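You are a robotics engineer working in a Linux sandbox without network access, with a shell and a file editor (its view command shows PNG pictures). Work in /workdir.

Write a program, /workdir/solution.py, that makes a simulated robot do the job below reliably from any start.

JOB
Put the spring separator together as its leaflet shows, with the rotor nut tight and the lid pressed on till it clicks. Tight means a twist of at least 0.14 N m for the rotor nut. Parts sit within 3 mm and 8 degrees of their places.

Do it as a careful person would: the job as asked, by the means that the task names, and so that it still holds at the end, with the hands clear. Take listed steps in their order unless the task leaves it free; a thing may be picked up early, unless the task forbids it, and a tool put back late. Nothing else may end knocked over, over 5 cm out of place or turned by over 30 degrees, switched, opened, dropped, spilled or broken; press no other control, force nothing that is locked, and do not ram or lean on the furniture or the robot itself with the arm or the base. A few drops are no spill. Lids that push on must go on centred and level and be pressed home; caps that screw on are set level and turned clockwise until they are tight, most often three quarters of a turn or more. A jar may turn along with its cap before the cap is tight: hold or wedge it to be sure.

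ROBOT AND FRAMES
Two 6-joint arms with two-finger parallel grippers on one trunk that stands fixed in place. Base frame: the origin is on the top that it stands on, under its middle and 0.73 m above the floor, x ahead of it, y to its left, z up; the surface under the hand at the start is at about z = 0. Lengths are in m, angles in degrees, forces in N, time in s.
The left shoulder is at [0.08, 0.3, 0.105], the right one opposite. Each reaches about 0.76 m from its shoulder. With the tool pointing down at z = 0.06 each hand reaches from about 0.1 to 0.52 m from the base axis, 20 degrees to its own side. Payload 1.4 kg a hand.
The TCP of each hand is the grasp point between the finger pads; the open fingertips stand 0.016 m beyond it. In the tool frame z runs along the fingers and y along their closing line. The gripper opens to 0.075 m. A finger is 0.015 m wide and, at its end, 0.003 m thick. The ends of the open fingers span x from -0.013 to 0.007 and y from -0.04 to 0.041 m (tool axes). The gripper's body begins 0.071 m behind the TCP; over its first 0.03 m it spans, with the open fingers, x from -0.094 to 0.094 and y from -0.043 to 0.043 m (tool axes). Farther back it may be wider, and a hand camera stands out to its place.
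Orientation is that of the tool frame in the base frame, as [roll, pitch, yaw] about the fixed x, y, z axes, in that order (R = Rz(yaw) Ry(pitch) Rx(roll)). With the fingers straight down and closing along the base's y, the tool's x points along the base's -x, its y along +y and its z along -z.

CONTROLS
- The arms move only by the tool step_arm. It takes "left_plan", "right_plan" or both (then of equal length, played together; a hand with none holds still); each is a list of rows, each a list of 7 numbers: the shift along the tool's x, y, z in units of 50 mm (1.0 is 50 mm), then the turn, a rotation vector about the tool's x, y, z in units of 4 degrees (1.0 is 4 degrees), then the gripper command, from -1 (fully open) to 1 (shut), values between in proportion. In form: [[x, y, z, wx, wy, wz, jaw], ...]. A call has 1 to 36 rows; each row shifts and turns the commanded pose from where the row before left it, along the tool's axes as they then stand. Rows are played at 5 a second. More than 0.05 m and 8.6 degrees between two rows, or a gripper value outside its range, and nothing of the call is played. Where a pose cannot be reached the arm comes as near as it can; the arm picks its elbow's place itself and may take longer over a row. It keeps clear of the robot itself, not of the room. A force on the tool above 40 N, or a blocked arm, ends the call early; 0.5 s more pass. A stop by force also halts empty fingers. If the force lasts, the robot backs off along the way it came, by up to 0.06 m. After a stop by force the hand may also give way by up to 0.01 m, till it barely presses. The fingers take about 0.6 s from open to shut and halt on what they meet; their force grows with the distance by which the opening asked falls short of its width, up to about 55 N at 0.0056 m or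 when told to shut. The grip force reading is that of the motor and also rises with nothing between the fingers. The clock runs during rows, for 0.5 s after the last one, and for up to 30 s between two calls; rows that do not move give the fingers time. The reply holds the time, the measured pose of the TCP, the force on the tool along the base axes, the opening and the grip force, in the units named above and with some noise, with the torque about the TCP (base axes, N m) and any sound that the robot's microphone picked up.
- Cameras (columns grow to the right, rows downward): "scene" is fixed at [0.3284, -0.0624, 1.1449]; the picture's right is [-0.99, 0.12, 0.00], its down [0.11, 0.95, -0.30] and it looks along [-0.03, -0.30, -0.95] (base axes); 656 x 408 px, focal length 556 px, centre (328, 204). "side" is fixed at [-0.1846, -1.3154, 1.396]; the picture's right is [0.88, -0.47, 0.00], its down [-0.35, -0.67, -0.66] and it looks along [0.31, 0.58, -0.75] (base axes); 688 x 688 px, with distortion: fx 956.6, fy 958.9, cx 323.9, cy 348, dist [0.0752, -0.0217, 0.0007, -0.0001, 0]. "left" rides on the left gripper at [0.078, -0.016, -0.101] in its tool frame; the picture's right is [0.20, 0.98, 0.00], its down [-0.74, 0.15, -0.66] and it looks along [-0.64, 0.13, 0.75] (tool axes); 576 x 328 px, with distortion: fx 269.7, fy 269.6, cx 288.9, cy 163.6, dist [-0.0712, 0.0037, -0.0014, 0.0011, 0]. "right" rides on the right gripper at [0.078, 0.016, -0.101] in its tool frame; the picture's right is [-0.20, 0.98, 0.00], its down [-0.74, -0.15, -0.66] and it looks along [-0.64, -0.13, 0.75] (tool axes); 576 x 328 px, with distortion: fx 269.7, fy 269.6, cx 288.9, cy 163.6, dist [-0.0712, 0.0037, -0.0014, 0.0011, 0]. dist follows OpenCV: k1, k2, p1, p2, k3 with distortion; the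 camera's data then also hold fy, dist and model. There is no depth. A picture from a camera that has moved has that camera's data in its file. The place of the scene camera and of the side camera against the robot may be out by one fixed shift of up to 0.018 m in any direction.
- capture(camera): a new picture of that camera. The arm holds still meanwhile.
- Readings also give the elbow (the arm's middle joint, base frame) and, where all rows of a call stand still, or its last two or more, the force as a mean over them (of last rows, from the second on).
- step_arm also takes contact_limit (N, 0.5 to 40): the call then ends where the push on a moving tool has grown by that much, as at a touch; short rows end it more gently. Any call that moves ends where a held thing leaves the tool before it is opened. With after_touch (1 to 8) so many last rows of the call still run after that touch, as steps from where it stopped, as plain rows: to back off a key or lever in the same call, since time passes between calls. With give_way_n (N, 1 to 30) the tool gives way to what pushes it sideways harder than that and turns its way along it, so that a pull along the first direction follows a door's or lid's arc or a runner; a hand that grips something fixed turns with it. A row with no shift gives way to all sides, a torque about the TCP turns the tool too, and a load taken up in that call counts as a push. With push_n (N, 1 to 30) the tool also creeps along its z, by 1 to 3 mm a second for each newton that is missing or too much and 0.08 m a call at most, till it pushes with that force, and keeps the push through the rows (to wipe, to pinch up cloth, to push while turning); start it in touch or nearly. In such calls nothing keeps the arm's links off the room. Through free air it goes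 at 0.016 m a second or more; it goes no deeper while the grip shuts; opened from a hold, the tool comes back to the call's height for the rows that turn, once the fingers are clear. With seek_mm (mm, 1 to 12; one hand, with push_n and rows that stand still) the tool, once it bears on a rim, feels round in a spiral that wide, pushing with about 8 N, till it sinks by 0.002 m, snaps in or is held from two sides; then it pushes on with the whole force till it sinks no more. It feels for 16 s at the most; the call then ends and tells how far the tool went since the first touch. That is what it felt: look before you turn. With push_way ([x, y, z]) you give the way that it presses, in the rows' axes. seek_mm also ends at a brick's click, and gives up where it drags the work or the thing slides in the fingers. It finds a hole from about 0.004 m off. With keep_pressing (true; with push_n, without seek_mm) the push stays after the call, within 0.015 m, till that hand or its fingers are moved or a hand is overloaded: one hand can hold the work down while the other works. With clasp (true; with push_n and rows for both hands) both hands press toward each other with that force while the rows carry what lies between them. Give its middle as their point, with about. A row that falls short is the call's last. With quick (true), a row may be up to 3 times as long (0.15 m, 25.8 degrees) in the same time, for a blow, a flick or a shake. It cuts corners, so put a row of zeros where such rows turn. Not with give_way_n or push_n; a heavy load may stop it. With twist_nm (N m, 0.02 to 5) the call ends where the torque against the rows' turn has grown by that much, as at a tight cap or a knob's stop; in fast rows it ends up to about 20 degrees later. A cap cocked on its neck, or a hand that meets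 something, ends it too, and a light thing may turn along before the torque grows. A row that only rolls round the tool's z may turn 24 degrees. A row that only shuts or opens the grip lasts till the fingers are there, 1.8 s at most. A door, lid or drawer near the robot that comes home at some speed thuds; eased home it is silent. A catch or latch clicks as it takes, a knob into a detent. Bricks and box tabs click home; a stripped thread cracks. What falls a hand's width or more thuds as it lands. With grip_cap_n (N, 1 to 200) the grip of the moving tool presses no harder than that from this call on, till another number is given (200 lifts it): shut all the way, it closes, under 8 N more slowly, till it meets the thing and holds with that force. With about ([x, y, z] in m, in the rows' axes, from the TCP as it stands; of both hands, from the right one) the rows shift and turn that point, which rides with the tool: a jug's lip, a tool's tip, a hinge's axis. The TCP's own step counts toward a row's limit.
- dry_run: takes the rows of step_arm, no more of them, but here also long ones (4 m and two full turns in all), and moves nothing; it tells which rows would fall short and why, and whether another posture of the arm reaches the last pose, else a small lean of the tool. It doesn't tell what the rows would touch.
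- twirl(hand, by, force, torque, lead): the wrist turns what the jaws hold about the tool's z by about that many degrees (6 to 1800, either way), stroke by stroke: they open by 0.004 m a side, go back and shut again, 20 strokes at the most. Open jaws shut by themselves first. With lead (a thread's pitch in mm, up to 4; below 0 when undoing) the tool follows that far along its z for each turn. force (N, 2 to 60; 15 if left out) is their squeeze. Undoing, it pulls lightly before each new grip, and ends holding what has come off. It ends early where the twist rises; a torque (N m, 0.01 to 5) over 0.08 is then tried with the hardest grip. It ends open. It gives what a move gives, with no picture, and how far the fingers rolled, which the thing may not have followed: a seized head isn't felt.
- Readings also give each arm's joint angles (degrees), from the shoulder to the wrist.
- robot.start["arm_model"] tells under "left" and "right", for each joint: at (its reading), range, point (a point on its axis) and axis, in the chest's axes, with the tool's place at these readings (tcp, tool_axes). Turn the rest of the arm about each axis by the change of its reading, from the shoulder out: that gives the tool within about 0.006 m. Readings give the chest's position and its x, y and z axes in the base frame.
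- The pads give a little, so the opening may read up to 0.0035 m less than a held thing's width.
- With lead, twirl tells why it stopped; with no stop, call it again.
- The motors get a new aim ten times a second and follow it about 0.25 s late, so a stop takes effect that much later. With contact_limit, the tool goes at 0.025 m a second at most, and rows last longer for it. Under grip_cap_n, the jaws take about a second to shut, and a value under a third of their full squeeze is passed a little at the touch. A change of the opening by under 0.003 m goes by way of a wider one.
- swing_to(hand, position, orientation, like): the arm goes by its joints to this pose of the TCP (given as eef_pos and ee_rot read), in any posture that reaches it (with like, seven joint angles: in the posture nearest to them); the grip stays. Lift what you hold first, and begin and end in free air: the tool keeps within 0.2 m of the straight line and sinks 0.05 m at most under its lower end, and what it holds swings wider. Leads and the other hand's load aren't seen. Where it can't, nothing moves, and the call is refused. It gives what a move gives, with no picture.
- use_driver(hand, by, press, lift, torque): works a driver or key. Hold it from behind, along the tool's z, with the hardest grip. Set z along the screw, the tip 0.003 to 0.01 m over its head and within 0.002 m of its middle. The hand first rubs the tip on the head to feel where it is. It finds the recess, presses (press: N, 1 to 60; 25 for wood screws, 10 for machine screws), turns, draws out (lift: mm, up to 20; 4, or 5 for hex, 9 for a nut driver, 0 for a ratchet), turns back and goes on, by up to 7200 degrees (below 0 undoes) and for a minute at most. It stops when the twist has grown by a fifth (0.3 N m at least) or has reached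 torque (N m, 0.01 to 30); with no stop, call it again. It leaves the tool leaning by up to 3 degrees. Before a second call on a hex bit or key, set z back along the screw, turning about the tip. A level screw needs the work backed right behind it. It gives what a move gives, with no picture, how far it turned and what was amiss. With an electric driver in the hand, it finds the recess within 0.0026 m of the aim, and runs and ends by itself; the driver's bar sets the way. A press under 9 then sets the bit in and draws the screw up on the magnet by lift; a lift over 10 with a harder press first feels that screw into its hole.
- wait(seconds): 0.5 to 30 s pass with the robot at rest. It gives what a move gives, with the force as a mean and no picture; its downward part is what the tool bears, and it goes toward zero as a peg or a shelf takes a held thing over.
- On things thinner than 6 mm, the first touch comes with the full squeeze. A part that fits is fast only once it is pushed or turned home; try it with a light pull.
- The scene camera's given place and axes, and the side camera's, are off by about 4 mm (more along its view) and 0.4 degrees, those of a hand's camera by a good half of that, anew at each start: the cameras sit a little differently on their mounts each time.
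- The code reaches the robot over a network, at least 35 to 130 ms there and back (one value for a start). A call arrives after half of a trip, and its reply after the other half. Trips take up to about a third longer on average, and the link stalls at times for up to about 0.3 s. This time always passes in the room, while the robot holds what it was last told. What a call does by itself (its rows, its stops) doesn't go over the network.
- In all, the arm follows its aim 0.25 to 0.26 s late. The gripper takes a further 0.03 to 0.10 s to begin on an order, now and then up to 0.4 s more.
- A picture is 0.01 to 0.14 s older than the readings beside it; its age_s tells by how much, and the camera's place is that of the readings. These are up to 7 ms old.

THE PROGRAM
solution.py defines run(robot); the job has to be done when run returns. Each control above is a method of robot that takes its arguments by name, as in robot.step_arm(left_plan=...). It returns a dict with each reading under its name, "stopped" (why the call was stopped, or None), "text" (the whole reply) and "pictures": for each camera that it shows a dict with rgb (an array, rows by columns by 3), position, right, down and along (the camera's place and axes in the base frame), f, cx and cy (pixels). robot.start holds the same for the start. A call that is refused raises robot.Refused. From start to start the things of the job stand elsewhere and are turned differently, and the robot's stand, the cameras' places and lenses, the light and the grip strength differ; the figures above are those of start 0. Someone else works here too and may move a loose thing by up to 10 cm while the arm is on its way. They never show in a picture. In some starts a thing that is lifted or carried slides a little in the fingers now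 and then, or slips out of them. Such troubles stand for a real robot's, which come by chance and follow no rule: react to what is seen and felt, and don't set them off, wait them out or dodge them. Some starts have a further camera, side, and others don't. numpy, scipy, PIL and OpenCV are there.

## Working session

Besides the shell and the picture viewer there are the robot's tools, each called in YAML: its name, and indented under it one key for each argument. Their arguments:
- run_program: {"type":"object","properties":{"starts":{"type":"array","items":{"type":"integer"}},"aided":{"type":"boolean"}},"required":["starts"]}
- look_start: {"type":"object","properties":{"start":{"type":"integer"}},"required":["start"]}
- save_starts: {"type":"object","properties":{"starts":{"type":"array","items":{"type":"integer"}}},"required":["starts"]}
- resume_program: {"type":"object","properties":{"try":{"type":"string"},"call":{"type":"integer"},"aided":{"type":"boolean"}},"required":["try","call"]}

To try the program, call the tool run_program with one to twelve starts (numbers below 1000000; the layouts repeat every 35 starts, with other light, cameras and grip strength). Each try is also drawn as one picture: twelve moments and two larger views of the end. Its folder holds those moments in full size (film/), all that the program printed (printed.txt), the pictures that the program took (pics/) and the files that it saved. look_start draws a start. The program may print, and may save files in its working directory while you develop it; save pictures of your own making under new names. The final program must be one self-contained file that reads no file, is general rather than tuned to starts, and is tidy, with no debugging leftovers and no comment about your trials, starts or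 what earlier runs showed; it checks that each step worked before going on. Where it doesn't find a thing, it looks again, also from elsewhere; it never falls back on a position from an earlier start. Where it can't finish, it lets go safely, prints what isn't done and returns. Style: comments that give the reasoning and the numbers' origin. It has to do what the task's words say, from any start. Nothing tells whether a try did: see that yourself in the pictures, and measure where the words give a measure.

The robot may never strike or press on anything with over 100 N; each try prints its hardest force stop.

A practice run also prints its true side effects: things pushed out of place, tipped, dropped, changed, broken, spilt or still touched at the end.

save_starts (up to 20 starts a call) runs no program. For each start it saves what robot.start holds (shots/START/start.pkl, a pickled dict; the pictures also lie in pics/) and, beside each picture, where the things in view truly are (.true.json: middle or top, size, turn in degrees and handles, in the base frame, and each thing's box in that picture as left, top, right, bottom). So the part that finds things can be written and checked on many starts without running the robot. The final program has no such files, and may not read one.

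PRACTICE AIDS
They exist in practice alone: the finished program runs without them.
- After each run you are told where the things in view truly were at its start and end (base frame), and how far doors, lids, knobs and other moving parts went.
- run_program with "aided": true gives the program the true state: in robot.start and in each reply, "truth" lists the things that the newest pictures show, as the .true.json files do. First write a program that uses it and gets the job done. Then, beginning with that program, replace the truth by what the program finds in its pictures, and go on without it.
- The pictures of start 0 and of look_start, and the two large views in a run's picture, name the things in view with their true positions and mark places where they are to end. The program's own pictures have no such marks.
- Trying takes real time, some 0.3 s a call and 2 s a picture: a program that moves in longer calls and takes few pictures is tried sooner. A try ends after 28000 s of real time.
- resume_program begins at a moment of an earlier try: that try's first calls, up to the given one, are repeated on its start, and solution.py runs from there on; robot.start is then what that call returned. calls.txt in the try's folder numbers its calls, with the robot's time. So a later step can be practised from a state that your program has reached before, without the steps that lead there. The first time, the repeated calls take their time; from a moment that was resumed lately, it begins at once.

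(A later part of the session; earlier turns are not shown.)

```bash
cd /workdir; cat src/p5_world.py
```

```text
# ---------------------------------------------------------------- what is where

# How sure a place is, as a shift and a turn about the base axes.
STANDING = np.array([30, 30, 0.2, 0.2, 0.2, 30])   # flat on the table, anywhere
PROPPED = np.array([30, 30, 4, 8, 8, 30])          # perhaps on the edge of something
SEATED = np.array([1.5, 1.5, 1, 1.5, 1.5, 3])       # in its seat, with the play that it has there
ASKEW = np.array([3, 3, 4, 4, 4, 4])               # at its seat, but perhaps not in it
HELD = np.array([0.5, 0.6, 0.5, 1, 1.5, 1.5])      # just grasped, along and about the tool's axes
SLIDE = np.array([2, 0.7, 3, 2, 5, 3])             # after sliding in the fingers
LEEWAY = np.array([1, 1, 1, 1.5, 1.5, 1.5])        # added when searching, in case of a nudge
SQUARE = np.eye(4)[None]
WOBBLE = np.array([0.2, 0.2, 0.2, 0.06, 0.06, 0.06])  # what the arm's error model leaves unexplained


class Spot:
    """One place of a thing, from being put there until being moved. Its pictures stay true for the arms' errors."""

    def __init__(self, pose, spread):
        self.pose, self.first, self.spread = pose, pose, spread
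        self.seen_by, self.doubted = set(), False
        own = np.kron(np.eye(2), pose[:3, :3])
        self.firmness = own.T @ np.diag(1 / spread ** 2.0) @ own


class Thing:
    def __init__(self, name, shape, colour, period, rests=(np.eye(4),)):
        """It looks the same after a turn by `period` (0 if round); `rests` are the ways it can lie on the table."""
        self.name, self.shape, self.colour, self.period, self.rests = name, shape, colour, period, rests
        self.spot = None
        self.seated = False
        self.let_downs = []  # places where it was expected and wasn't

    def lost(self, place):
        self.let_downs.append(apply(place, self.shape.middle[None])[0])
        self.spot, self.seated = None, False

    @property
    def pose(self):
        return self.spot.pose

    @property
    def middle(self):
        return apply(self.pose, self.shape.middle[None])[0]


class Grasp(NamedTuple):
    pose: np.ndarray  # of the tool, in the part's frame
    width: float
    cost: float


class Part(Thing):
    """A thing to be fitted: how it is held, and where it goes."""
    grasps = ()
    slants = SQUARE  # how it may stand to its seat as it goes in
    slack = False  # still to be tightened or pressed home

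    def held(self, width, faces, depths, asides=(0,), cost=0, leans=np.arange(0, 136, 7.5)):
        """Add grasps, leaning every way. The pads close across `width` along the y of the frames `faces`,
        with the fingertips `depths` beyond their origins; the deeper the better."""
        choices = product(range(len(faces)), np.union1d(leans, np.negative(leans)), depths, asides)
        face, lean, deep, aside = np.transpose(list(choices))
        poses = faces[face.astype(int)] @ turn(Y, lean) @ DOWN @ shift(np.c_[aside - TIP_MIDDLE, 0 * deep, deep - TIP])
        # The fingers have to miss the rest of the part, open or shut, even when 1.5 mm too deep.
        fingers = np.vstack(Arm.fingers(width + 2) + Arm.fingers(width + 16)) + 1.5 * Z
        points = apply(poses, fingers[fingers[:, 2] > -45]).astype(np.float32)
        free = self.shape.distance(points.reshape(-1, 3)).reshape(len(poses), -1).min(1) > 0.3
        costs = cost + 2 * (max(depths) - deep) + np.abs(aside - np.median(asides))
        self.grasps += tuple(Grasp(pose, width, cost) for pose, cost in zip(poses[free], costs[free]))

    def fitted(self, carrier, at, entries, over, twist):
        """Its foot comes to lie `at` in the carrier's frame. It comes straight down from `over` mm higher,
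        and has to be on its mark at each of the heights `entries`, where it may be twisted to and fro."""
        self.carrier, self.seat, self.entries, self.over, self.twist = carrier, shift(at), entries, over, twist

    @property
    def place(self):
        return (self.carrier.pose if self.carrier.seated else self.carrier.place) @ self.seat

    @property
    def in_place(self):
        """Within 2.5 mm and 4 degrees of its seat, inside the job's 3 and 8; a slack part stands up to 8 mm proud."""
        off = twist_of(inverse(self.place @ self.turns) @ self.pose)
        turned = np.abs(off[:, 5]).min() if self.period else 0
        off = off[np.abs(off[:, 5]).argmin()]
        return max(length(off[:2]), off[2] - 5.5 * self.slack) < 2.5 and max(length(off[3:5]), turned) < 4

    @property
    def turns(self):
        """The turns about its axis that make no difference."""
        return turn(Z, np.arange(0, 360, self.period or 15))


def adjoint(T):
    """Takes a small twist in T's own frame to the frame that T is given in."""
    R = T[:3, :3]
    return np.block([[R, np.radians(np.cross(T[:3, 3], R.T).T)], [np.zeros((3, 3)), R]])


class Survey:
    """All fits so far, solved together for the places of the things and the errors of the cameras and arms."""

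    def __init__(self, rigs):
        self.rigs, self.spots, self.sightings = rigs, [], []
        self.solve()

    @staticmethod
    def whitened(fit):
        """The fit as six equations of unit noise, root @ twist = target, allowing for the camera's wobble."""
        A = adjoint(inverse(fit.pose))
        keep = inverse(np.eye(6) + fit.H @ (A @ np.diag(WOBBLE ** 2) @ A.T + np.outer(fit.depth, fit.depth)))
        values, vectors = np.linalg.eigh(keep @ fit.H)
        roots = np.sqrt(np.maximum(values, 1e-4))
        return roots[:, None] * vectors.T, vectors.T @ keep @ fit.b / roots

    def surprise(self, fit, spot):
        """Chi squared of the fit against what was known; about 6 if the thing is still at this spot."""
        root, target = self.whitened(fit)
        miss = target - root @ twist_of(inverse(fit.view.pose @ fit.pose) @ spot.pose)
        return miss @ np.linalg.solve(np.eye(6) + root @ self.doubt(fit.view, spot) @ root.T, miss)

    def add(self, fit, spot):
        if spot not in self.spots:
            self.spots.append(spot)
        self.sightings.append((fit.view.rig, fit.view.joints, spot, fit.pose, *self.whitened(fit)))
        self.solve()
        fit.view.refresh()

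    def _columns(self, owner):
        first = 0
        for other in self.rigs + self.spots:
            size = 6 if isinstance(other, Spot) else len(other.errors)
            if other is owner:
                return np.arange(first, first + size)
            first += size

    @staticmethod
    def _offsets(rig, joints, places, seen):
        """The twist from each fit to where the survey has the thing, and its change with the rig's errors."""
        errors = rig.errors + 1e-3 * np.eye(len(rig.errors) + 1)[:, None, 1:]
        twists = twist_of(inverse(rig.camera(joints, errors) @ seen) @ places)
        return twists[0], np.moveaxis(twists[1:] - twists[0], 0, -1) / 1e-3

    def solve(self, rounds=2):
        size = sum(len(rig.errors) for rig in self.rigs) + 6 * len(self.spots)
        columns = {owner: self._columns(owner) for owner in self.rigs + self.spots}
        for lap in range(rounds):
            H, b = np.zeros((size, size)), np.zeros(size)
            for spot in self.spots:
                H[np.ix_(columns[spot], columns[spot])] = spot.firmness
                b[columns[spot]] = spot.firmness @ twist_of(inverse(spot.pose) @ spot.first)
            for rig in self.rigs:
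                H[columns[rig], columns[rig]] = 1 / rig.spread ** 2
                b[columns[rig]] = -rig.errors / rig.spread ** 2
                own = [sighting for sighting in self.sightings if sighting[0] is rig]
                if not own:
                    continue
                _, joints, spots, seen, roots, wanted = zip(*own)
                offsets, slopes = self._offsets(rig, np.array(joints), np.array([s.pose for s in spots]), np.array(seen))
                for i, (spot, root, target) in enumerate(zip(spots, roots, wanted)):
                    miss = target - root @ offsets[i]
                    J = np.hstack([root @ slopes[i], root])
                    # A fit that disagrees with all the rest is a wrong one; a new one gets its say first.
                    fresh = lap == 0 and own[i] is self.sightings[-1]
                    weight = 1 if fresh else 1 / (1 + miss @ miss / 30)
                    both = np.r_[columns[rig], columns[spot]]
                    H[np.ix_(both, both)] += weight * J.T @ J
                    b[both] += weight * J.T @ miss
            self.covariance = inverse(H)
            step = self.covariance @ b
            for rig in self.rigs:
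                rig.errors = rig.errors + step[columns[rig]]
            for spot in self.spots:
                spot.pose = spot.pose @ motion(step[columns[spot]])

    def doubt(self, view, spot):
        """The covariance of a spot's pose as this view should see it, in the thing's frame."""
        seen = view.from_base @ spot.pose
        slopes = self._offsets(view.rig, view.joints[None], spot.pose, seen)[1][0]
        A, rig = adjoint(inverse(seen)), self._columns(view.rig)
        doubt = A @ np.diag(WOBBLE ** 2) @ A.T
        if spot not in self.spots:
            return doubt + slopes @ self.covariance[np.ix_(rig, rig)] @ slopes.T + inverse(spot.firmness)
        J, both = np.hstack([slopes, np.eye(6)]), np.r_[rig, self._columns(spot)]
        return doubt + J @ self.covariance[np.ix_(both, both)] @ J.T
```

```bash
cd /workdir; cat src/p6_look.py
```

```text
class World:
    """The things on the table and the robot's ways of looking at them."""

    def __init__(self, robot):
        self.robot = robot
        self.arms = [Arm(robot, 'right'), Arm(robot, 'left')]
        pictures = robot.start['pictures']
        self.cameras = [FixedCamera(name, pictures[name]) for name in ('scene', 'side') if name in pictures]
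        self.survey = Survey(self.arms + self.cameras)
        self.base = Thing('base', base_shape(), 'grey', 360)
        self.base.seated = True
        self.cup = Part('catch cup', cup_shape(), 'blue', 0)
        self.rotor = Part('rotor', rotor_shape(), 'orange', 90)
        self.nut = Part('rotor nut', nut_shape(), 'steel', 0)
        self.drum = Part('drum', drum_shape(), 'cream', 360)
        self.gate = Part('chute gate', gate_shape(), 'black', 180, [motion([-18.5, 0, 5.8, 0, 90, 0])])
        self.lid = Part('lid', lid_shape(), 'blue', 0)
        self.hopper = Part('hopper', hopper_shape(), 'orange', 0)
        self.cup.held(55, shift([50 * Z]), (10, 6))
        self.rotor.held(20, shift(19.5 * Z) @ turn(Z, np.arange(0, 90, 15)), (7, 5, 3, 1))
        self.nut.held(24.2, shift([8 * Z]), (5, 3.5, 2, 0.5))
        for x in (62, 72, 88):
            self.drum.held(24, shift([x, 0, 37]) @ turn(Z, [0, 180]), (7,), cost=(x - 62) / 5)
        wall = turn(Z, np.arange(0, 360, 30))[:, None] @ shift([0, 38.75, 58]) @ turn(Z, [0, 180])
        self.drum.held(5, wall.reshape(-1, 4, 4), (5,), asides=(1, 4.5, 8), cost=30)
        self.gate.held(21.6, shift([29.3 * Z]), (3.5, 2, 0.5, -1), asides=(-1, 0, 1), leans=range(33, 62, 4))
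        self.gate.held(21.6, shift([29.3 * Z]), (3.5, 1.5, -0.5, -2.5), asides=(-6, -3, 0, 3, 6), leans=range(60, 136, 10))
        self.gate.held(37, motion([[0, 0, 18.5, 90, 0, 0]]) @ turn(Y, 90) @ turn(Z, [0, 180]), (3.5, 2, 0.5), cost=8)
        self.lid.held(32, shift([20 * Z]), (6, 4, 2, 0))
        self.hopper.held(56, shift([41 * Z]), (8, 5))
        self.cup.fitted(self.base, (98, 0, 5.5), (6.5,), over=25, twist=5)
        self.rotor.fitted(self.base, (0, 0, 73), (36, 22), over=48, twist=22)
        self.nut.fitted(self.base, (0, 0, 99), (10,), over=28, twist=22)
        self.drum.fitted(self.base, (0, 0, 70), (8,), over=54, twist=3)
        self.gate.fitted(self.drum, (68, 0, 29), (18.5,), over=30, twist=2)
        self.lid.fitted(self.drum, (0, 0, 54.8), (7.2,), over=22, twist=3.5)
        self.hopper.fitted(self.lid, (0, 0, 12.5), (14.5,), over=27, twist=12)
        # The slot is 1.4 mm wider than the blade, which lets its first 5 mm in at a slant.
        self.gate.slants = shift(16 * Z) @ turn(Y, [0, -4, 4, -8, 8, -12, 12]) @ shift(-16 * Z)
        self.nut.slack = self.lid.slack = True
        self.rest = Thing('gate rest', rest_shape(), 'wood', 180)
        self.leaflets = [Thing('leaflet', leaflet_shape(), 'paper', 360) for _ in range(2)]
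        self.parts = [self.cup, self.rotor, self.nut, self.drum, self.gate, self.lid, self.hopper]

    @property
    def things(self):
        return [thing for thing in [self.base, self.rest] + self.leaflets + self.parts if thing.spot]

    @property
    def main(self):
        """The arm that does the fitting; the other only fetches what that one can't reach."""
        return min(self.arms, key=lambda arm: length(arm.foot - self.base.middle) if self.base.spot else 0)

    def other(self, arm):
        return self.arms[arm is self.arms[0]]

    def view(self, rig, picture=None):
        """A picture, with the robot's own parts marked in it."""
        picture = picture or self.robot.capture(camera=rig.name)['pictures'][rig.name]
        joints = np.zeros(6)
        if rig in self.arms:
            # The picture's own pose is given ten times as finely as the tool's.
            taken = frame([picture['right'], picture['down'], picture['along']], picture['position'])
            joints = rig.joints = rig.chain.joints_for(taken @ inverse(rig.seat))
        view = View(picture, rig, joints)
        balls = np.vstack([POLE] + [arm.balls(arm.joints) for arm in self.arms if arm is not rig])
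        view.cover_balls(apply(view.from_base, balls[:, :3]), balls[:, 3] + 6)
        if rig in self.arms:
            for finger in rig.fingers(rig.opening):
                view.cover_block(apply(inverse(rig.eye), finger), 5)
            view.cover_block(apply(inverse(rig.eye), PALM_FACE), 5)
        return view

    def others(self, view, thing):
        """What may hide the thing in this view."""
        placed = [(other, other.pose) for other in self.things]
        placed += [(arm.load, arm.pose @ arm.grip) for arm in self.arms if arm.load]
        return [(other.shape, view.from_base @ place) for other, place in placed if other is not thing]

    def note(self, thing, fit, spot):
        thing.spot = spot
        spot.seen_by.add(fit.view.rig)
        self.survey.add(fit, spot)

    def track(self, view, thing):
        """Fit a thing where it should be. If it is plainly not there, forget its place."""
        spot = thing.spot
        pose, others = view.from_base @ spot.pose, self.others(view, thing)
        share = view.outline(thing.shape, pose, others)[3]
        if share < 0.15 or (view.rig in self.arms and length(pose[:3, 3]) > 450):
            return None
        fit = view.find_near(thing, pose, others, self.survey.doubt(view, spot) + np.diag(LEEWAY ** 2))
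        if not fit or fit.merit < 0.36 or self.survey.surprise(fit, spot) > 40: log('    track', thing.name, 'share %.2f' % share, fit and 'merit %.2f chi %.1f' % (fit.merit, self.survey.surprise(fit, spot)))
        if fit and fit.merit > 0.36:
            if self.survey.surprise(fit, spot) < 40:
                self.note(thing, fit, spot)
                return fit
            if thing in self.parts and share > 0.4:  # it has been nudged, along the table or in its seat's play
                place = view.pose @ fit.pose
                slid = shift((place - spot.pose)[:3, 3] * [1, 1, 0]) @ spot.pose
                self.note(thing, fit, Spot(place if thing.seated else slid, spot.spread))
                return fit
        elif share > 0.7 and thing in self.parts and not thing.seated:
            thing.lost(spot.pose)
        return None

    def search_seat(self, view, part):
        """Look for a part at its seat, however it lies there; tells whether it was seen."""
        spot = Spot(part.place @ shift(2 * Z), ASKEW)
        fit = view.find_near(part, view.from_base @ spot.pose, self.others(view, part), self.survey.doubt(view, spot))
        log('search seat', part.name, fit and 'merit %.2f share %.2f' % (fit.merit, fit.share))
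        if fit and fit.merit > 0.38 and fit.share > 0.3:
            self.note(part, fit, spot)
            return True
        return False

    def search(self, view, thing):
        """Look all over the picture for a thing whose place isn't known."""
        others = self.others(view, thing)
        if thing in self.leaflets:  # they stand in a row at the back, facing the robot
            seeds, reach, swing, spread = [(500, y, 0) for y in range(-500, 601, 100)], 70, 6, PROPPED
        else:
            seeds, reach, swing = view.blobs(thing, others)[:6], max(20, 0.7 * thing.shape.radius), 180
            spread = PROPPED if thing is self.gate else STANDING
        found = []
        for seed in seeds:
            score, place = view.find_on_table(thing, seed, thing.rests[0], others, reach, swing)
            if score < 0.4 or self.overlaps(thing, place):
                continue
            spot = Spot(place, spread)
            fit = view.align(thing, view.from_base @ place, others, self.survey.doubt(view, spot), score)
            if fit and fit.sure:
                middle = apply(place, thing.shape.middle[None])
                tried = sum(length(middle - old)[0] < 15 for old in thing.let_downs)
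                if thing in self.parts and self.base.spot and middle[0, 1] > self.base.pose[1, 3] + 340:
                    tried += 2  # the other kit's parts lie there, and some look alike from afar
                found.append((fit.merit * min(1, 0.4 + 0.7 * fit.share) * 0.85 ** tried, (fit, spot)))
        merit, best = best_of(found + [(0, None)])
        log('search', view.rig.name, thing.name, np.sort([f[0] for f in found])[::-1].round(2), best and best[1].pose[:3, 3].round())
        if merit > (0.3 if thing in self.leaflets else 0.4):
            self.note(thing, *best)

    def overlaps(self, thing, place):
        """Whether the thing would stand in another there, or on an arm's mounting plate."""
        middle = apply(place, thing.shape.middle[None])[0]
        if any((np.abs(middle - arm.foot)[:2] < (42, 105)).all() for arm in self.arms):
            return True
        if thing in self.leaflets:
            return any(other.spot and length(other.middle - middle) < 400 for other in self.leaflets)
        return any(other is not thing and not (thing is self.gate and other is self.base)
                   and length((other.middle - middle)[:2]) < 25 for other in self.things)

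    def follow_load(self, view):
        """Bring the held part's place in the fingers up to date.

        The camera sees it from the same side every time, so a second picture adds nothing, and one
        says little about its distance. The grasp told that better, unless the part has slid since.
        """
        arm = view.rig
        part, A = arm.load, adjoint(inverse(arm.anchor) @ shift(10 * Z))
        held, slid = (A @ np.diag(spread ** 2) @ A.T for spread in (HELD, SLIDE))
        pose, others = inverse(arm.eye) @ arm.grip, self.others(view, part)
        fits = [view.find_near(part, pose, others, wider * slid) for wider in (0.25, 1, 4)]
        merit, fit = best_of([(fit.merit, fit) for fit in fits if fit] + [(0.36, None)])
        if not fit:
            log('  load', part.name, 'NOT SEEN', [f and round(f.merit, 2) for f in fits])
            return
        root, target = Survey.whitened(fit)
        miss = target - root @ twist_of(inverse(arm.eye @ fit.pose) @ arm.anchor)
        for doubt in (held, slid):
            pull = np.linalg.solve(np.eye(6) + root @ doubt @ root.T, miss)
            arm.grip = arm.anchor @ motion(doubt @ root.T @ pull)
            log('  load', part.name, 'merit %.2f share %.2f chi %.1f' % (fit.merit, fit.share, miss @ pull), 'off anchor', twist_of(shift(-10 * Z) @ arm.grip @ inverse(arm.anchor) @ shift(10 * Z)), 'open %.1f' % arm.opening)
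            if miss @ pull < 25:
                break
        if doubt is slid:
            arm.anchor = arm.grip

    def look(self, rig, picture=None, search=False):
        """Take a picture and bring all places up to date by it."""
        view = self.view(rig, picture)
        view.fits = {thing: self.track(view, thing) for thing in self.things if thing not in self.leaflets}
        log('look', rig.name, ' '.join('%s %.2f' % (t.name[-5:], f.merit) for t, f in view.fits.items() if f))
        if search:
            # Of two things of one colour, the one whose model doesn't fit the other comes first.
            for thing in (*self.leaflets, self.base, self.drum, self.lid, self.cup, self.rotor, self.hopper,
                          self.rest, self.gate, self.nut):
                if not thing.spot and not any(arm.load is thing for arm in self.arms):
                    self.search(view, thing)
        return view
```

```bash
cd /workdir; cat src/p7_plan.py
```

```text
# ---------------------------------------------------------------- getting about

ROOMY = 40     # clearances beyond this are all the same
CRUISE = 72    # a hand travels this high: over the tallest loose part (62), wherever it has been moved to
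RISE = 30      # and lifts it this far straight up
NUT_GAP = 36   # the opening between two strokes: 6 mm a side


class Planner:
    """Finds postures and ways that keep an arm clear of everything known."""

    def __init__(self, world):
        self.world = world

    def scene(self, fitted=(), gone=()):
        """Where everything is, or would be with these parts fitted and those out of the way."""
        places = {thing: (thing.pose, thing.seated) for thing in self.world.things}
        places.update({part: (part.place, True) for part in fitted if not part.seated})
        return {thing: place for thing, place in places.items() if thing not in gone}

    def clearance(self, arm, joints, scene=None, gap=None):
        """For each posture, the least distance of the arm, load and all, from anything else.

        With a `gap` it is for grasping, once the other arm is home. The table and what is
        assembled are known so well that a fingertip's millimetre from them then counts as 3.5.
        """
        hand = arm.outside() if gap is None else arm.hand(gap)
        links, fixed = arm.link_balls(joints), arm.chain.carriers < 2
        points = np.concatenate([apply(arm.tool(joints), hand[:, :3]), links[:, ~fixed]], 1)
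        radii = np.r_[hand[:, 3], arm.chain.radii[~fixed]]
        scale = np.where(radii == 0, 1 if gap is None else 3.5, 1)
        # The table stands in a corner, with walls 380 mm behind the base and 860 mm left of it.
        # Another kit takes up its left end, from about half a metre on, with posts 120 mm tall.
        base = self.world.base
        back, left = (points[..., i] + radii - (base.pose[i, 3] if base.spot else np.inf) for i in (0, 1))
        room = np.min([scale * (points[..., 2] - radii - 125 * (left > 450)), 380 - back, 860 - left], (0, 2), initial=ROOMY)
        for barred in arm.barred:
            room[np.abs(joints - barred)[:, :5].max(1) < 5] = 0
        # The robot itself: the post, the other arm, and this arm's own foot and upper arm.
        some = (radii > 0) | (np.arange(len(radii)) % 8 == 0)
        other = self.world.other(arm)
        balls = np.vstack([POLE, other.balls(other.joints if gap is None else other.home)[2 * len(FINGER):]])
        balls[len(POLE):, 3] += 12  # the robot itself won't bring its arms closer
        apart = cdist(points[:, some].reshape(-1, 3), balls[:, :3]) - balls[:, 3]
        room = np.minimum(room, (apart.min(1).reshape(len(room), -1) - radii[some]).min(1))
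        some[len(hand):] = False
        own = length(points[:, some, None] - links[:, None, fixed]) - arm.chain.radii[fixed] - radii[some, None]
        room = np.minimum(room, own.min((1, 2)))
        for thing, (place, seated) in (scene or self.scene()).items():
            padding = radii + 5 * (thing in self.world.leaflets)  # these are seen only from afar
            shape, local, weight = thing.shape, apply(inverse(place), points), scale ** seated
            within = room[:, None] / weight + padding
            row, column = np.nonzero(np.max([np.abs(local[..., i] - shape.middle[i]) - shape.size[i] / 2
                                             for i in range(3)], 0) < within)
            apart = shape.distance(local[row, column], within[row, column]) - padding[column]
            np.minimum.at(room, row, apart * weight[column])
        return room

    def way(self, arm, goal):
        """The readings, row by row, of a short and clear way to the goal.

        It is the cheapest path over stops above both ends. A leg is checked only once it
        is part of such a path, and then costs the more, the more room it lacks.
        """
        ends, hand = np.array([arm.aim, goal]), arm.outside()
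        tools = arm.tool(ends)

        def room(postures):
            lowest = (apply(arm.tool(postures), hand[:, :3])[..., 2] - hand[:, 3]).min(1)
            return np.c_[lowest, self.clearance(arm, postures)]

        def lack(postures):
            far = length(arm.tool(postures)[:, None, :3, 3] - tools[:, :3, 3])
            wanted = (at_ends + far[..., None] * [0.5, 0.3] - 3).min(1).clip(None, [CRUISE, 25])
            lacking = (wanted - room(postures)).clip(0)
            return np.where(lacking[:, 1] > 0.6 * wanted[:, 1].clip(0), np.inf, lacking @ [0.25, 1])

        at_ends = room(ends)  # near its ends a way can't have much more room than they have
        backed = [shift(far * Z) @ tools for far in (35, 80)] + [tools @ shift(-far * Z) for far in (35, 80)]
        stops = [ends - [0, lift, 0, 0, 0, 0] for lift in (8, 18, 32)] + [arm.joints_for(arm.eased(T)) for T in backed]
        stops += [[(swing, *bend, roll) for swing in (*ends[:, 0], ends[:, 0].mean(), ends[:, 0].mean() / 2)
                   for bend in (DRAWN_IN, UPRIGHT) for roll in ends[:, 5]]]
        stops = np.vstack(stops)
        stops = stops[arm.chain.margin(stops) > 0]
        stops = np.vstack([ends, stops[lack(stops) < 10]])
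        costs = 5 + (np.abs(stops[:, None] - stops) * [1, 1, 1, 1, 0.5, 0.2]).max(-1)
        checked = set()
        while True:
            before, route = dijkstra(costs, indices=0, return_predecessors=True)[1], [1]
            if before[1] < 0:
                arm.barred.append(goal)
                raise Setback('there is no clear way for the %s arm' % arm.name)
            while route[0]:
                route.insert(0, before[route[0]])
            legs = list(zip(route, route[1:]))
            new = [leg for leg in legs if leg not in checked]
            if not new:
                log('way', arm.name, len(checked), len(stops), route, '%.1f' % max(lack(arm.joint_line(stops[a], stops[b], 15)).max() for a, b in legs))
                return np.vstack([arm.joint_line(stops[a], stops[b]) for a, b in legs])
            a, b = new[0]
            costs[a, b] += 20 * lack(arm.joint_line(stops[a], stops[b], 15)).max()
            checked.add((a, b))

    def vantages(self, arm, target, distances, least=20):
        """Postures from which the hand's camera has the target between the picture's edge and the fingertips."""
        heading = np.degrees(np.arctan2(*(target - arm.foot)[1::-1]))
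        leans = motion([(0, 0, 0, aside, -out, 0) for out in (-15, 0, 15, 30, 45, 60) for aside in (-20, 0, 20)])
        turns = turn(Z, heading) @ leans[:, None] @ turn(Z, np.arange(-120, 121, 20)) @ DOWN
        spots = apply(arm.eye, np.outer(distances, unit(np.array([0, -0.3, 1]))))
        joints = arm.joints_for((shift(target) @ turns[:, :, None] @ shift(-spots)).reshape(-1, 4, 4))
        joints = joints[arm.chain.margin(joints) > 3]
        eyes, tips = arm.camera(joints, arm.errors)[:, :3, 3], arm.tool(joints)[:, :3, 3]
        joints = joints[(angle_between(unit(eyes - target), Z) < 55) & (tips[:, 2] > CRUISE + TIP)]
        return joints[self.clearance(arm, joints) > least] if len(joints) else joints

    def sight(self, arm, postures, target):
        """For each posture, by how much the camera's line to the target misses the things that stand about."""
        eyes = arm.camera(postures, arm.errors)[:, :3, 3]
        points = (target + (eyes - target)[:, None] * np.linspace(0.1, 0.8, 22)[:, None]).reshape(-1, 3)
        apart = [thing.shape.distance(apply(inverse(thing.pose), points)).reshape(len(eyes), -1).min(1)
                 for thing in self.world.things if length(thing.middle - target) > 8]
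        return np.min(apart, 0, initial=ROOMY)

    def free_spots(self, part, shun=None):
        """Places on the table with room for the part and a hand, the best first. Around the base there is table."""
        world = self.world
        spots = TABLE_GRID[(length(TABLE_GRID - world.base.middle * [1, 1, 0]) < 220) & (TABLE_GRID[:, 0] > 130)]
        if shun is not None:
            spots = spots[length((spots - shun)[:, :2]) > 170]
        room = np.full(len(spots), np.inf)
        for thing in world.things:
            if thing is not part:
                points = apply(thing.pose, thing.shape.points[::3])
                room = np.minimum(room, length(spots[:, None, :2] - points[:, :2]).min(1))
                room[thing.shape.distance(apply(inverse(thing.pose), spots + 3 * Z)) < 0] = 0
        room -= max(20, *part.shape.size / 2)
        merit = np.minimum(room, 60) - 0.15 * np.abs(length(spots - world.main.foot) - 340)
        best = []
        for i in np.argsort(-merit):
            if room[i] > 10 and all(length(spots[i] - other) > 70 for other in best):
                best.append(spots[i])
        return best[:5]

    def free_places(self, part, shun=None):
        """The part's ways of lying at those spots."""
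        for spot, lies in product(self.free_spots(part, shun), part.rests):
            middle = apply(lies, part.shape.middle[None])[0] * [1, 1, 0]
            for yaw in range(0, 360, 30) if part.period or abs(lies[2, 2]) < 0.99 else [0]:
                yield shift(spot) @ turn(Z, yaw) @ shift(-middle) @ lies

    def strokes(self, arm, nut, height, tool):
        """The longest clockwise run of turns, 8 degrees apart, for a hand at `tool` in the frame of the nut on its stud."""
        yaws = np.arange(360, -360, -8)
        joints = arm.joints_for(nut.place @ shift(height * Z) @ turn(Z, yaws) @ tool)
        able = arm.chain.margin(joints) > 1.5
        if able.any():
            able[able] = self.clearance(arm, joints[able], self.scene(gone=[nut]), NUT_GAP) > 2.5
        return max(np.split(yaws, np.flatnonzero(~able)), key=len)[1:]

    def ease(self, part, scene):
        """The least cost of just picking the part up."""
        cost = np.inf
        for arm in self.world.arms:
            if cost > 30:
                cost = min(cost, Station(self, arm, part, scene, part.pose).carry()[0])
        return cost

    def errand(self, part, direct=True, shun=None):
        """The best next move for a part, or None.

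        Where no grasp serves both ends, the part is set down on the way, better placed or turned.
        """
        main, now = self.world.main, self.scene()
        then = self.scene(fitted=self.world.parts[:self.world.parts.index(part)])
        goal = Station(self, main, part, then)
        cost, hold = Station(self, main, part, now, part.pose).carry(goal) if direct else (np.inf, None)
        best = cost - 15, hold and Errand(main, part, hold, None)  # 15 for the risk of handling it twice
        if cost < 45:
            return best[1]
        stops = [Station(self, main, part, then, place) for place in self.free_places(part, shun)]
        for arm in sorted(self.world.arms, key=lambda arm: arm is not main):
            here, untried, handover = Station(self, arm, part, now, part.pose), list(stops), 30 * (arm is not main)
            least = here.carry()[0] + handover + 8  # a gain of under 8 isn't worth the search
            for _ in stops[:30]:
                stop = min(untried, key=lambda stop: stop.bounds(goal).min())
                untried.remove(stop)
                if least + stop.bounds(goal).min() < best[0] and least + stop.carry(goal)[0] < best[0]:
                    cost, hold = here.carry(Station(self, arm, part, now, stop.place))
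                    cost += handover + stop.carry(goal)[0]
                    if cost < best[0]:
                        best = cost, Errand(arm, part, hold, stop.place)
        log('errand', part.name, '%.0f' % best[0])
        return best[1]

    def next_move(self, part):
        """What to do next so as to fit this part, and without shutting in a later one."""
        parts = self.world.parts
        loose = [other for other in parts if other.spot and not other.seated and other is not part]
        first, direct = part, True
        for other in loose:
            rest = [thing for thing in loose if thing is not other]
            in_seat = part.shape.distance(apply(inverse(part.place) @ other.pose, other.shape.points)).min() < 4
            afterwards = self.ease(other, self.scene([part], rest))
            if in_seat or afterwards > 25 and afterwards > self.ease(other, self.scene(gone=rest + [part])) + 6:
                first, direct = other, False
                break
        errand = self.errand(first, direct)
        if errand:
            return errand
        # Loose parts may be in the hand's way: move the one whose absence helps most, or else the nearest.
        others = [other for other in loose + [part] if other is not first]
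        if self.ease(first, self.scene(gone=others)) + 10 < self.ease(first, self.scene()):
            blocker = min(others, key=lambda other: (round(min(self.ease(first, self.scene(gone=[other])), 99) / 10),
                                                     length(other.middle - first.middle)))
            errand = self.errand(blocker, False, shun=first.middle)
        errand = errand or not direct and self.errand(part)
        if not errand:
            first.lost(first.pose)  # perhaps it was seen wrongly
            for arm in self.world.arms:
                arm.barred.clear()
            raise Setback('there is no way to grasp the ' + first.name)
        return errand


class Hold(NamedTuple):
    grasp: Grasp
    turned: np.ndarray  # the turn of the part that makes no difference
    gap: float          # how far to open


class Errand(NamedTuple):
    arm: Arm
    part: Part
    hold: Hold
    stop: np.ndarray  # where to set it down; None for its seat


class Station:
    """The ways in which an arm can hold a part at one place: by each grasp, at each turn that makes no difference."""

    def __init__(self, planner, arm, part, scene, stop=None, grasps=None):
        """`stop` is where the part lies or is to be set down; None stands for its seat."""
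        place, rise, slants = (part.place, part.over, part.slants) if stop is None else (stop, RISE, SQUARE)
        if part.spot and stop is part.pose and abs(stop[2, 2]) < 0.5:
            slants = turn(Z, [0, -12, 12])  # a lying part may be picked up with the hand canted; the pads set it square
        self.planner, self.arm = planner, arm
        self.place, self.scene = place, {thing: where for thing, where in scene.items() if thing is not part}
        self.grasps, self.known = grasps or part.grasps, {}
        self.own = np.array([grasp.cost for grasp in self.grasps])
        self.turns = (part.turns[:, None] @ slants).reshape(-1, 4, 4)
        tools = place @ self.turns @ np.array([grasp.pose for grasp in self.grasps])[:, None]
        self.rough = np.full(tools.shape[:2], np.inf)      # the costs, but for clearance
        self.joints = np.zeros(tools.shape[:2] + (5, 6))   # at the part, drawn back from it, and with it lifted
        # Fingers that point down, more or less, stay off the table and can get there.
        hand = arm.hand(self.grasps[0].width)
        able = tools[..., 2, 2] < -0.4
        able[able] = (tools[able][:, 2] @ np.c_[hand[:, :3], np.ones(len(hand))].T - hand[:, 3]).min(1) > 0.7
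        if able.any():
            able[able] = arm.chain.margin(arm.joints_for(tools[able])) > -2
        if able.any():
            tools = tools[able][:, None]
            drawn = arm.eased(tools @ shift(np.outer([0, 0.4, 1], -BACK * Z)), TIP * Z)
            lifted = arm.eased(shift(np.outer([0.4, 1], rise * Z)) @ tools, (inverse(tools) @ place)[..., :3, 3])
            stops = np.concatenate([drawn, lifted], 1)
            self.joints[able] = arm.joints_for(stops)
            margin = arm.chain.margin(self.joints[able]).min(1)
            tipped = length(twist_of(inverse(tools) @ stops[:, [0, -1]])[..., 3:])
            awkward = 0.1 * angle_between(tools[:, 0, :3, 2], -Z) + 0.3 * np.abs(90 - angle_between(tools[:, 0, :3, 1], Z))
            self.rough[able] = np.where(margin > 1, 40 / np.clip(margin, 3, 20) + awkward + tipped @ [3, 1], np.inf)
        self.rough += np.tile(3 * length(twist_of(slants)[:, 3:]), len(part.turns))
        self.least = self.rough.min(1) + 3  # what each grasp costs here at least

    def best(self, index):
        """The least cost of one grasp here, clearance included, and the hold that has it."""
        if index not in self.known:
            grasp, best = self.grasps[index], (np.inf, None)
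            for play, extra in ((16, 0), (8, 8)):  # a narrow opening asks for a surer aim
                gap, able = min(grasp.width + play, WIDEST), np.flatnonzero(self.rough[index] + extra + 3 < best[0])
                room = np.full(len(able), np.inf)
                for stops in self.joints[index].swapaxes(0, 1):
                    if len(able):
                        room = np.minimum(room, self.planner.clearance(self.arm, stops[able], self.scene, gap))
                        able, room = able[room > 2.5], room[room > 2.5]
                costs = self.rough[index, able] + extra + 60 / np.minimum(room, 20)
                if costs.min(initial=np.inf) < best[0]:
                    best = costs.min(), Hold(grasp, self.turns[able[costs.argmin()]], gap)
            self.known[index], self.least[index] = best, best[0]
        return self.known[index]

    def bounds(self, goal=None):
        """For each grasp, the least that it can cost to take the part from here (to the goal)."""
        return self.own + self.least + (goal.least if goal else 0)

    def carry(self, goal=None):
        """The least cost of taking the part from here (to the goal), and the hold for it."""
        bounds, best = self.bounds(goal), (np.inf, None)
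        for index in np.argsort(bounds):
            if bounds[index] >= best[0] - 3:
                break
            cost = self.own[index] + (goal.best(index)[0] if goal else 0)
            if cost < best[0] and cost + self.best(index)[0] < best[0]:
                best = cost + self.best(index)[0], self.best(index)[1]
        return best
```

```bash
cd /workdir; sed -n 1,250p src/p8_work.py
```

```text
# ---------------------------------------------------------------- the work

# After a miss, the aim moves by these mm along the tool's x and y; x first, which the camera judges worse.
RETRIES = 1.2 * np.array([(0, 0, 0), (1, 0, 0), (-1, 0, 0), (0, 1, 0), (0, -1, 0)])
TIGHT = 0.32  # N m as read: the job's 0.14, the wrist's own friction (up to 0.12), and some to spare
STEPS, PATIENCE = 90, 16  # the job takes about 20 steps; after so many steps or setbacks it is given up


class Insertion:
    """Small moves of a held part at its seat. Heights are those of its foot over the seat."""

    def __init__(self, world, arm, turned):
        self.world, self.arm, self.part, self.turned = world, arm, arm.load, turned
        self.aside = np.zeros(3)

    @property
    def seat(self):
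        return shift(self.aside) @ self.part.place @ self.turned

    @property
    def offset(self):
        """How the part lies to its seat: x, y, its height, and its turns."""
        return twist_of(inverse(self.seat) @ self.arm.pose @ self.arm.grip)

    @property
    def height(self):
        return self.offset[2]

    def joints(self, height, offsets=np.zeros(6)):
        arm = self.arm
        return arm.joints_for(arm.eased(self.seat @ shift(height * Z) @ motion(offsets) @ inverse(arm.grip)))

    def note(self, what):
        arm = self.arm
        log('   ' + what, self.offset, 'F', arm.force, 'M', arm.torque, 'lag', arm.joints - arm.aim, 'open %.1f' % arm.opening)

    def look(self):
        view = self.world.look(self.arm)
        self.world.follow_load(view)
        return view

    def hover(self, height):
        """Go to this height; gives how far to the side the part then is."""
        self.arm.play(self.arm.joint_line(self.arm.aim, self.joints(height), 6))
        self.note('hover %.1f' % height)
        return length(self.offset[:2])

    def centre(self, entry, retry):
        """Bring the part onto its mark, just over an entry. The joints stick and slip, so it takes a few goes."""
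        self.aside = self.arm.pose[:3, :3] @ retry * [1, 1, 0]
        self.hover(entry + 7)
        self.look()
        for height in (3.5, 2, 1.5, 1.5, 1.5, 1.5):
            if self.hover(entry + height) < 0.5 and height < 3:
                return

    def rub(self, height, radius, rows=36):
        """Readings that spiral out to this radius and back. A rim that is twisted meanwhile slips more easily."""
        t = np.linspace(0, 1, rows + 1)[1:]
        swell, phase = radius * np.minimum(1.2 * t, 6 - 6 * t), 2 * np.pi * rows / 9 * t
        path = self.joints(height, np.c_[swell * np.cos(phase), swell * np.sin(phase), np.zeros((rows, 3)),
                                         self.part.twist * np.sin(phase / 2)])
        return path[(self.arm.chain.margin(path) > 0) | (t == 1)]

    def press(self, force):
        """Push straight down with about this force."""
        self.arm.play([self.joints(self.height) + self.arm.springs(-force * Z)] * 2, free=False)
        self.note('press %.1f' % force)

    def enter(self, entry):
        """Get the part past an entry. A command 4 mm too deep presses with 2.5 N."""
        for retry in RETRIES:
            self.centre(entry, retry)
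            for rubbing in (False, True):
                if rubbing:
                    self.arm.play(self.rub(self.height - 2, 2), free=False)
                self.arm.play([self.joints(entry - 4.5)] * 2, free=False)
                self.note('rubbed' if rubbing else 'down')
                if self.height < entry - 2.5:
                    return
        raise Setback('the %s does not go in' % self.part.name)

    def bed(self):
        """Take the part down to its seat, and rub it where it sticks."""
        self.arm.play(self.arm.joint_line(self.arm.aim, self.joints(-1.5), 3), free=False)
        for force in (2.5, 4, 7):
            self.press(force)
            if self.height < 2:
                return
            self.arm.play(self.rub(self.height - force, force / 2, 18), free=False)
        raise Setback('the %s sticks on its way in' % self.part.name)

    def slot(self, entry):
        """Lower the gate into the chute.

        Under 1 N on the overhanging chute tips the loose drum, and the arm can't feel that little. So
        the blade goes down by short steps, and the camera tells whether the chute went down with it.
        """
        drum = self.part.carrier
        for retry in RETRIES:
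            self.centre(entry, retry)
            level, seat = drum.pose, self.seat
            for depth in (1, 2.5, 4, 5.5):
                self.arm.play(self.rub(entry - depth, 1.5, 18) if depth < 2 else self.joints(entry - depth))
                seen = self.look().fits[drum]
                self.note('slot %.1f' % depth); log('   drum', twist_of(inverse(level) @ drum.pose))
                if not seen or angle_between(level[:3, 2], drum.pose[:3, 2]) > 2.5:
                    break
                if self.height < entry - 3.5:
                    # It drops the rest when let go; a slanted blade would jam if pushed any deeper.
                    for height in (entry - 8, 5, 2) if self.turned[2, 2] > 0.995 else (entry - 5.5,):
                        self.hover(height)
                    return
            self.arm.line(seat @ shift((entry + 7) * Z) @ inverse(self.arm.grip))
            self.world.search_seat(self.world.view(self.arm), drum)
            if not drum.in_place:
                break
        raise Setback('the gate does not go in')

    def stroke(self, first, last):
        """Turn the nut clockwise between these angles, under a light push; tells whether it came tight.

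        On a tight nut the pads slip at about 0.5 N m, and soon roll off it. The robot's own stop on twist
        can't tell that from the joints' friction, so the twist is read after every short turn.
        """
        arm, yaw, step = self.arm, first, 24
        while yaw - step >= last:
            yaw -= step
            self.turned = turn(Z, yaw)
            path = self.joints(self.height, np.outer([2, 1, 0], np.eye(6)[5] * step / 3))
            arm.play(path + arm.springs(-2.5 * Z), free=False)
            self.note('twist %.0f' % yaw)
            if arm.torque[2] > TIGHT and step < 24:
                return True
            step = 3 if arm.torque[2] > 0.19 else 24  # a rise is tested by slow turns
        return False

    def click(self):
        """Press the lid ever harder until it clicks, at 11 to 14 N; tells whether it did."""
        for force in (5, 9, 12, 15, 18, 22, 27):
            self.press(force)
            if 'snap' in self.arm.heard or 'click' in self.arm.heard:
                return True
        return False


class Fitter:
    def __init__(self, robot):
        self.world = World(robot)
        self.planner = Planner(self.world)
        self.calibrated = set()

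    # ------------------------------------------------------------ looking

    def travel(self, arm, joints):
        if not arm.play(self.planner.way(arm, joints)):
            arm.barred.append(joints)
            raise Setback('the %s arm was stopped on its way' % arm.name)

    def park(self, arm):
        if np.abs(arm.joints - arm.home).max() > 5:
            self.travel(arm, arm.home)

    def choose_homes(self):
        """Each arm waits swung outward, as far as the wall lets it."""
        for arm in self.world.arms:
            outward = np.sign(arm.foot[1]) * arm.chain.signs[0]
            homes = np.array([[70 * outward, *UPRIGHT, 0], [35 * outward, *UPRIGHT, 0], [0, *DRAWN_IN, 0]])
            arm.home = homes[self.planner.clearance(arm, homes).argmax()]

    def take_stock(self):
        world = self.world
        for camera in world.cameras:
            world.look(camera, world.robot.start['pictures'][camera.name], search=True)
        for arm in world.arms:
            arm.play(arm.joint_line(arm.aim, arm.aim - [0, 20, 0, 0, 0, 0]))  # up, from whatever it starts beside

    def inspect(self, arm, point, distances=(220, 260), apart=0):
        """Look at a point from a near posture with a free view, `apart` degrees from the present one if it can be."""
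        self.park(self.world.other(arm))
        postures = self.planner.vantages(arm, point, distances)
        if not len(postures):
            raise Setback('the %s hand gets no view of %s' % (arm.name, point.round()))
        far = np.abs(postures - arm.joints).max(1)
        costs = far + 500 * (far < apart) + 8 * np.maximum(12 - self.planner.sight(arm, postures, point), 0)
        self.travel(arm, postures[costs.argmin()])
        return self.world.look(arm, search=True)

    def examine(self, arm, part):
        """Get the arm's own camera to see a part, from up to three sides; else it isn't where it was thought to be."""
        for apart in (0, 40, 60):
            self.inspect(arm, part.middle, apart=apart)
            if not part.spot or arm in part.spot.seen_by:
                return
        part.lost(part.pose)

    def overlook(self, swing=None):
        """Look from above, with the arms at home or the main one drawn in and swung elsewhere."""
        world = self.world
        self.park(world.other(world.main))
        self.park(world.main) if swing is None else self.travel(world.main, np.r_[swing, DRAWN_IN, 0])
        for camera in world.cameras:
            world.look(camera, search=True)

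    def find(self, thing):
        """Look for a thing from above, with the arm aside one way and another; then at its seat; then all over."""
        world = self.world
        for swing in (None, 0, 50):
            self.overlook(swing)
            if not thing.spot and not swing and thing in world.parts and thing.carrier.seated and thing.let_downs:
                if world.search_seat(self.inspect(world.main, apply(thing.place, thing.shape.middle[None])[0]), thing):
                    thing.seated = thing is world.nut or thing.in_place and not thing.slack
            if thing.spot:
                return
        points = [np.array([x, y, 20.0]) for x in (200, 380) for y in range(-550, 200, 150)]
        for point in thing.let_downs[-1:] + points:
            arm = min(world.arms, key=lambda arm: length(arm.foot - point))
            self.park(world.other(arm))
            if len(self.planner.vantages(arm, point * [1, 1, 0], (280, 340))):
                self.inspect(arm, point * [1, 1, 0], (280, 340))
            if thing.spot:
                return
        raise Setback('the %s is nowhere to be seen' % thing.name)

    def calibrate(self, arm, thing):
        """Look at a thing from postures that differ as much as they can: this shows the arm's errors."""
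        self.park(self.world.other(arm))
        postures = self.planner.vantages(arm, thing.middle, (210, 250), 35)
        if len(postures):
            chosen = [np.abs(postures - arm.joints).max(1).argmin()]
            for _ in range(6):
                chosen.append(length((postures[:, None] - postures[chosen]) * [1, 1, 1, 1, 1, 0.5]).min(1).argmax())
            for joints in sorted(postures[chosen], key=lambda joints: joints[5]):
                self.travel(arm, joints)
                self.world.look(arm)
        self.calibrated.add(arm)

    def verify(self, part, view=None):
        """Make sure that a part lies in its seat; where it doesn't, it has to be fitted again."""
        world = self.world
        if view and view.fits.get(part) and part.in_place:
            return
        # One view says little about depth, so a doubt is settled by more.
        middle = apply(part.place, part.shape.middle[None])[0]
        for apart in (30, 40, 60):
            view = self.inspect(world.main, middle, apart=apart)
            seen = view.fits.get(part) or world.search_seat(view, part)
            log('verify', part.name, bool(seen), twist_of(inverse(part.place) @ part.pose))
            if seen and part.in_place:
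                return
```

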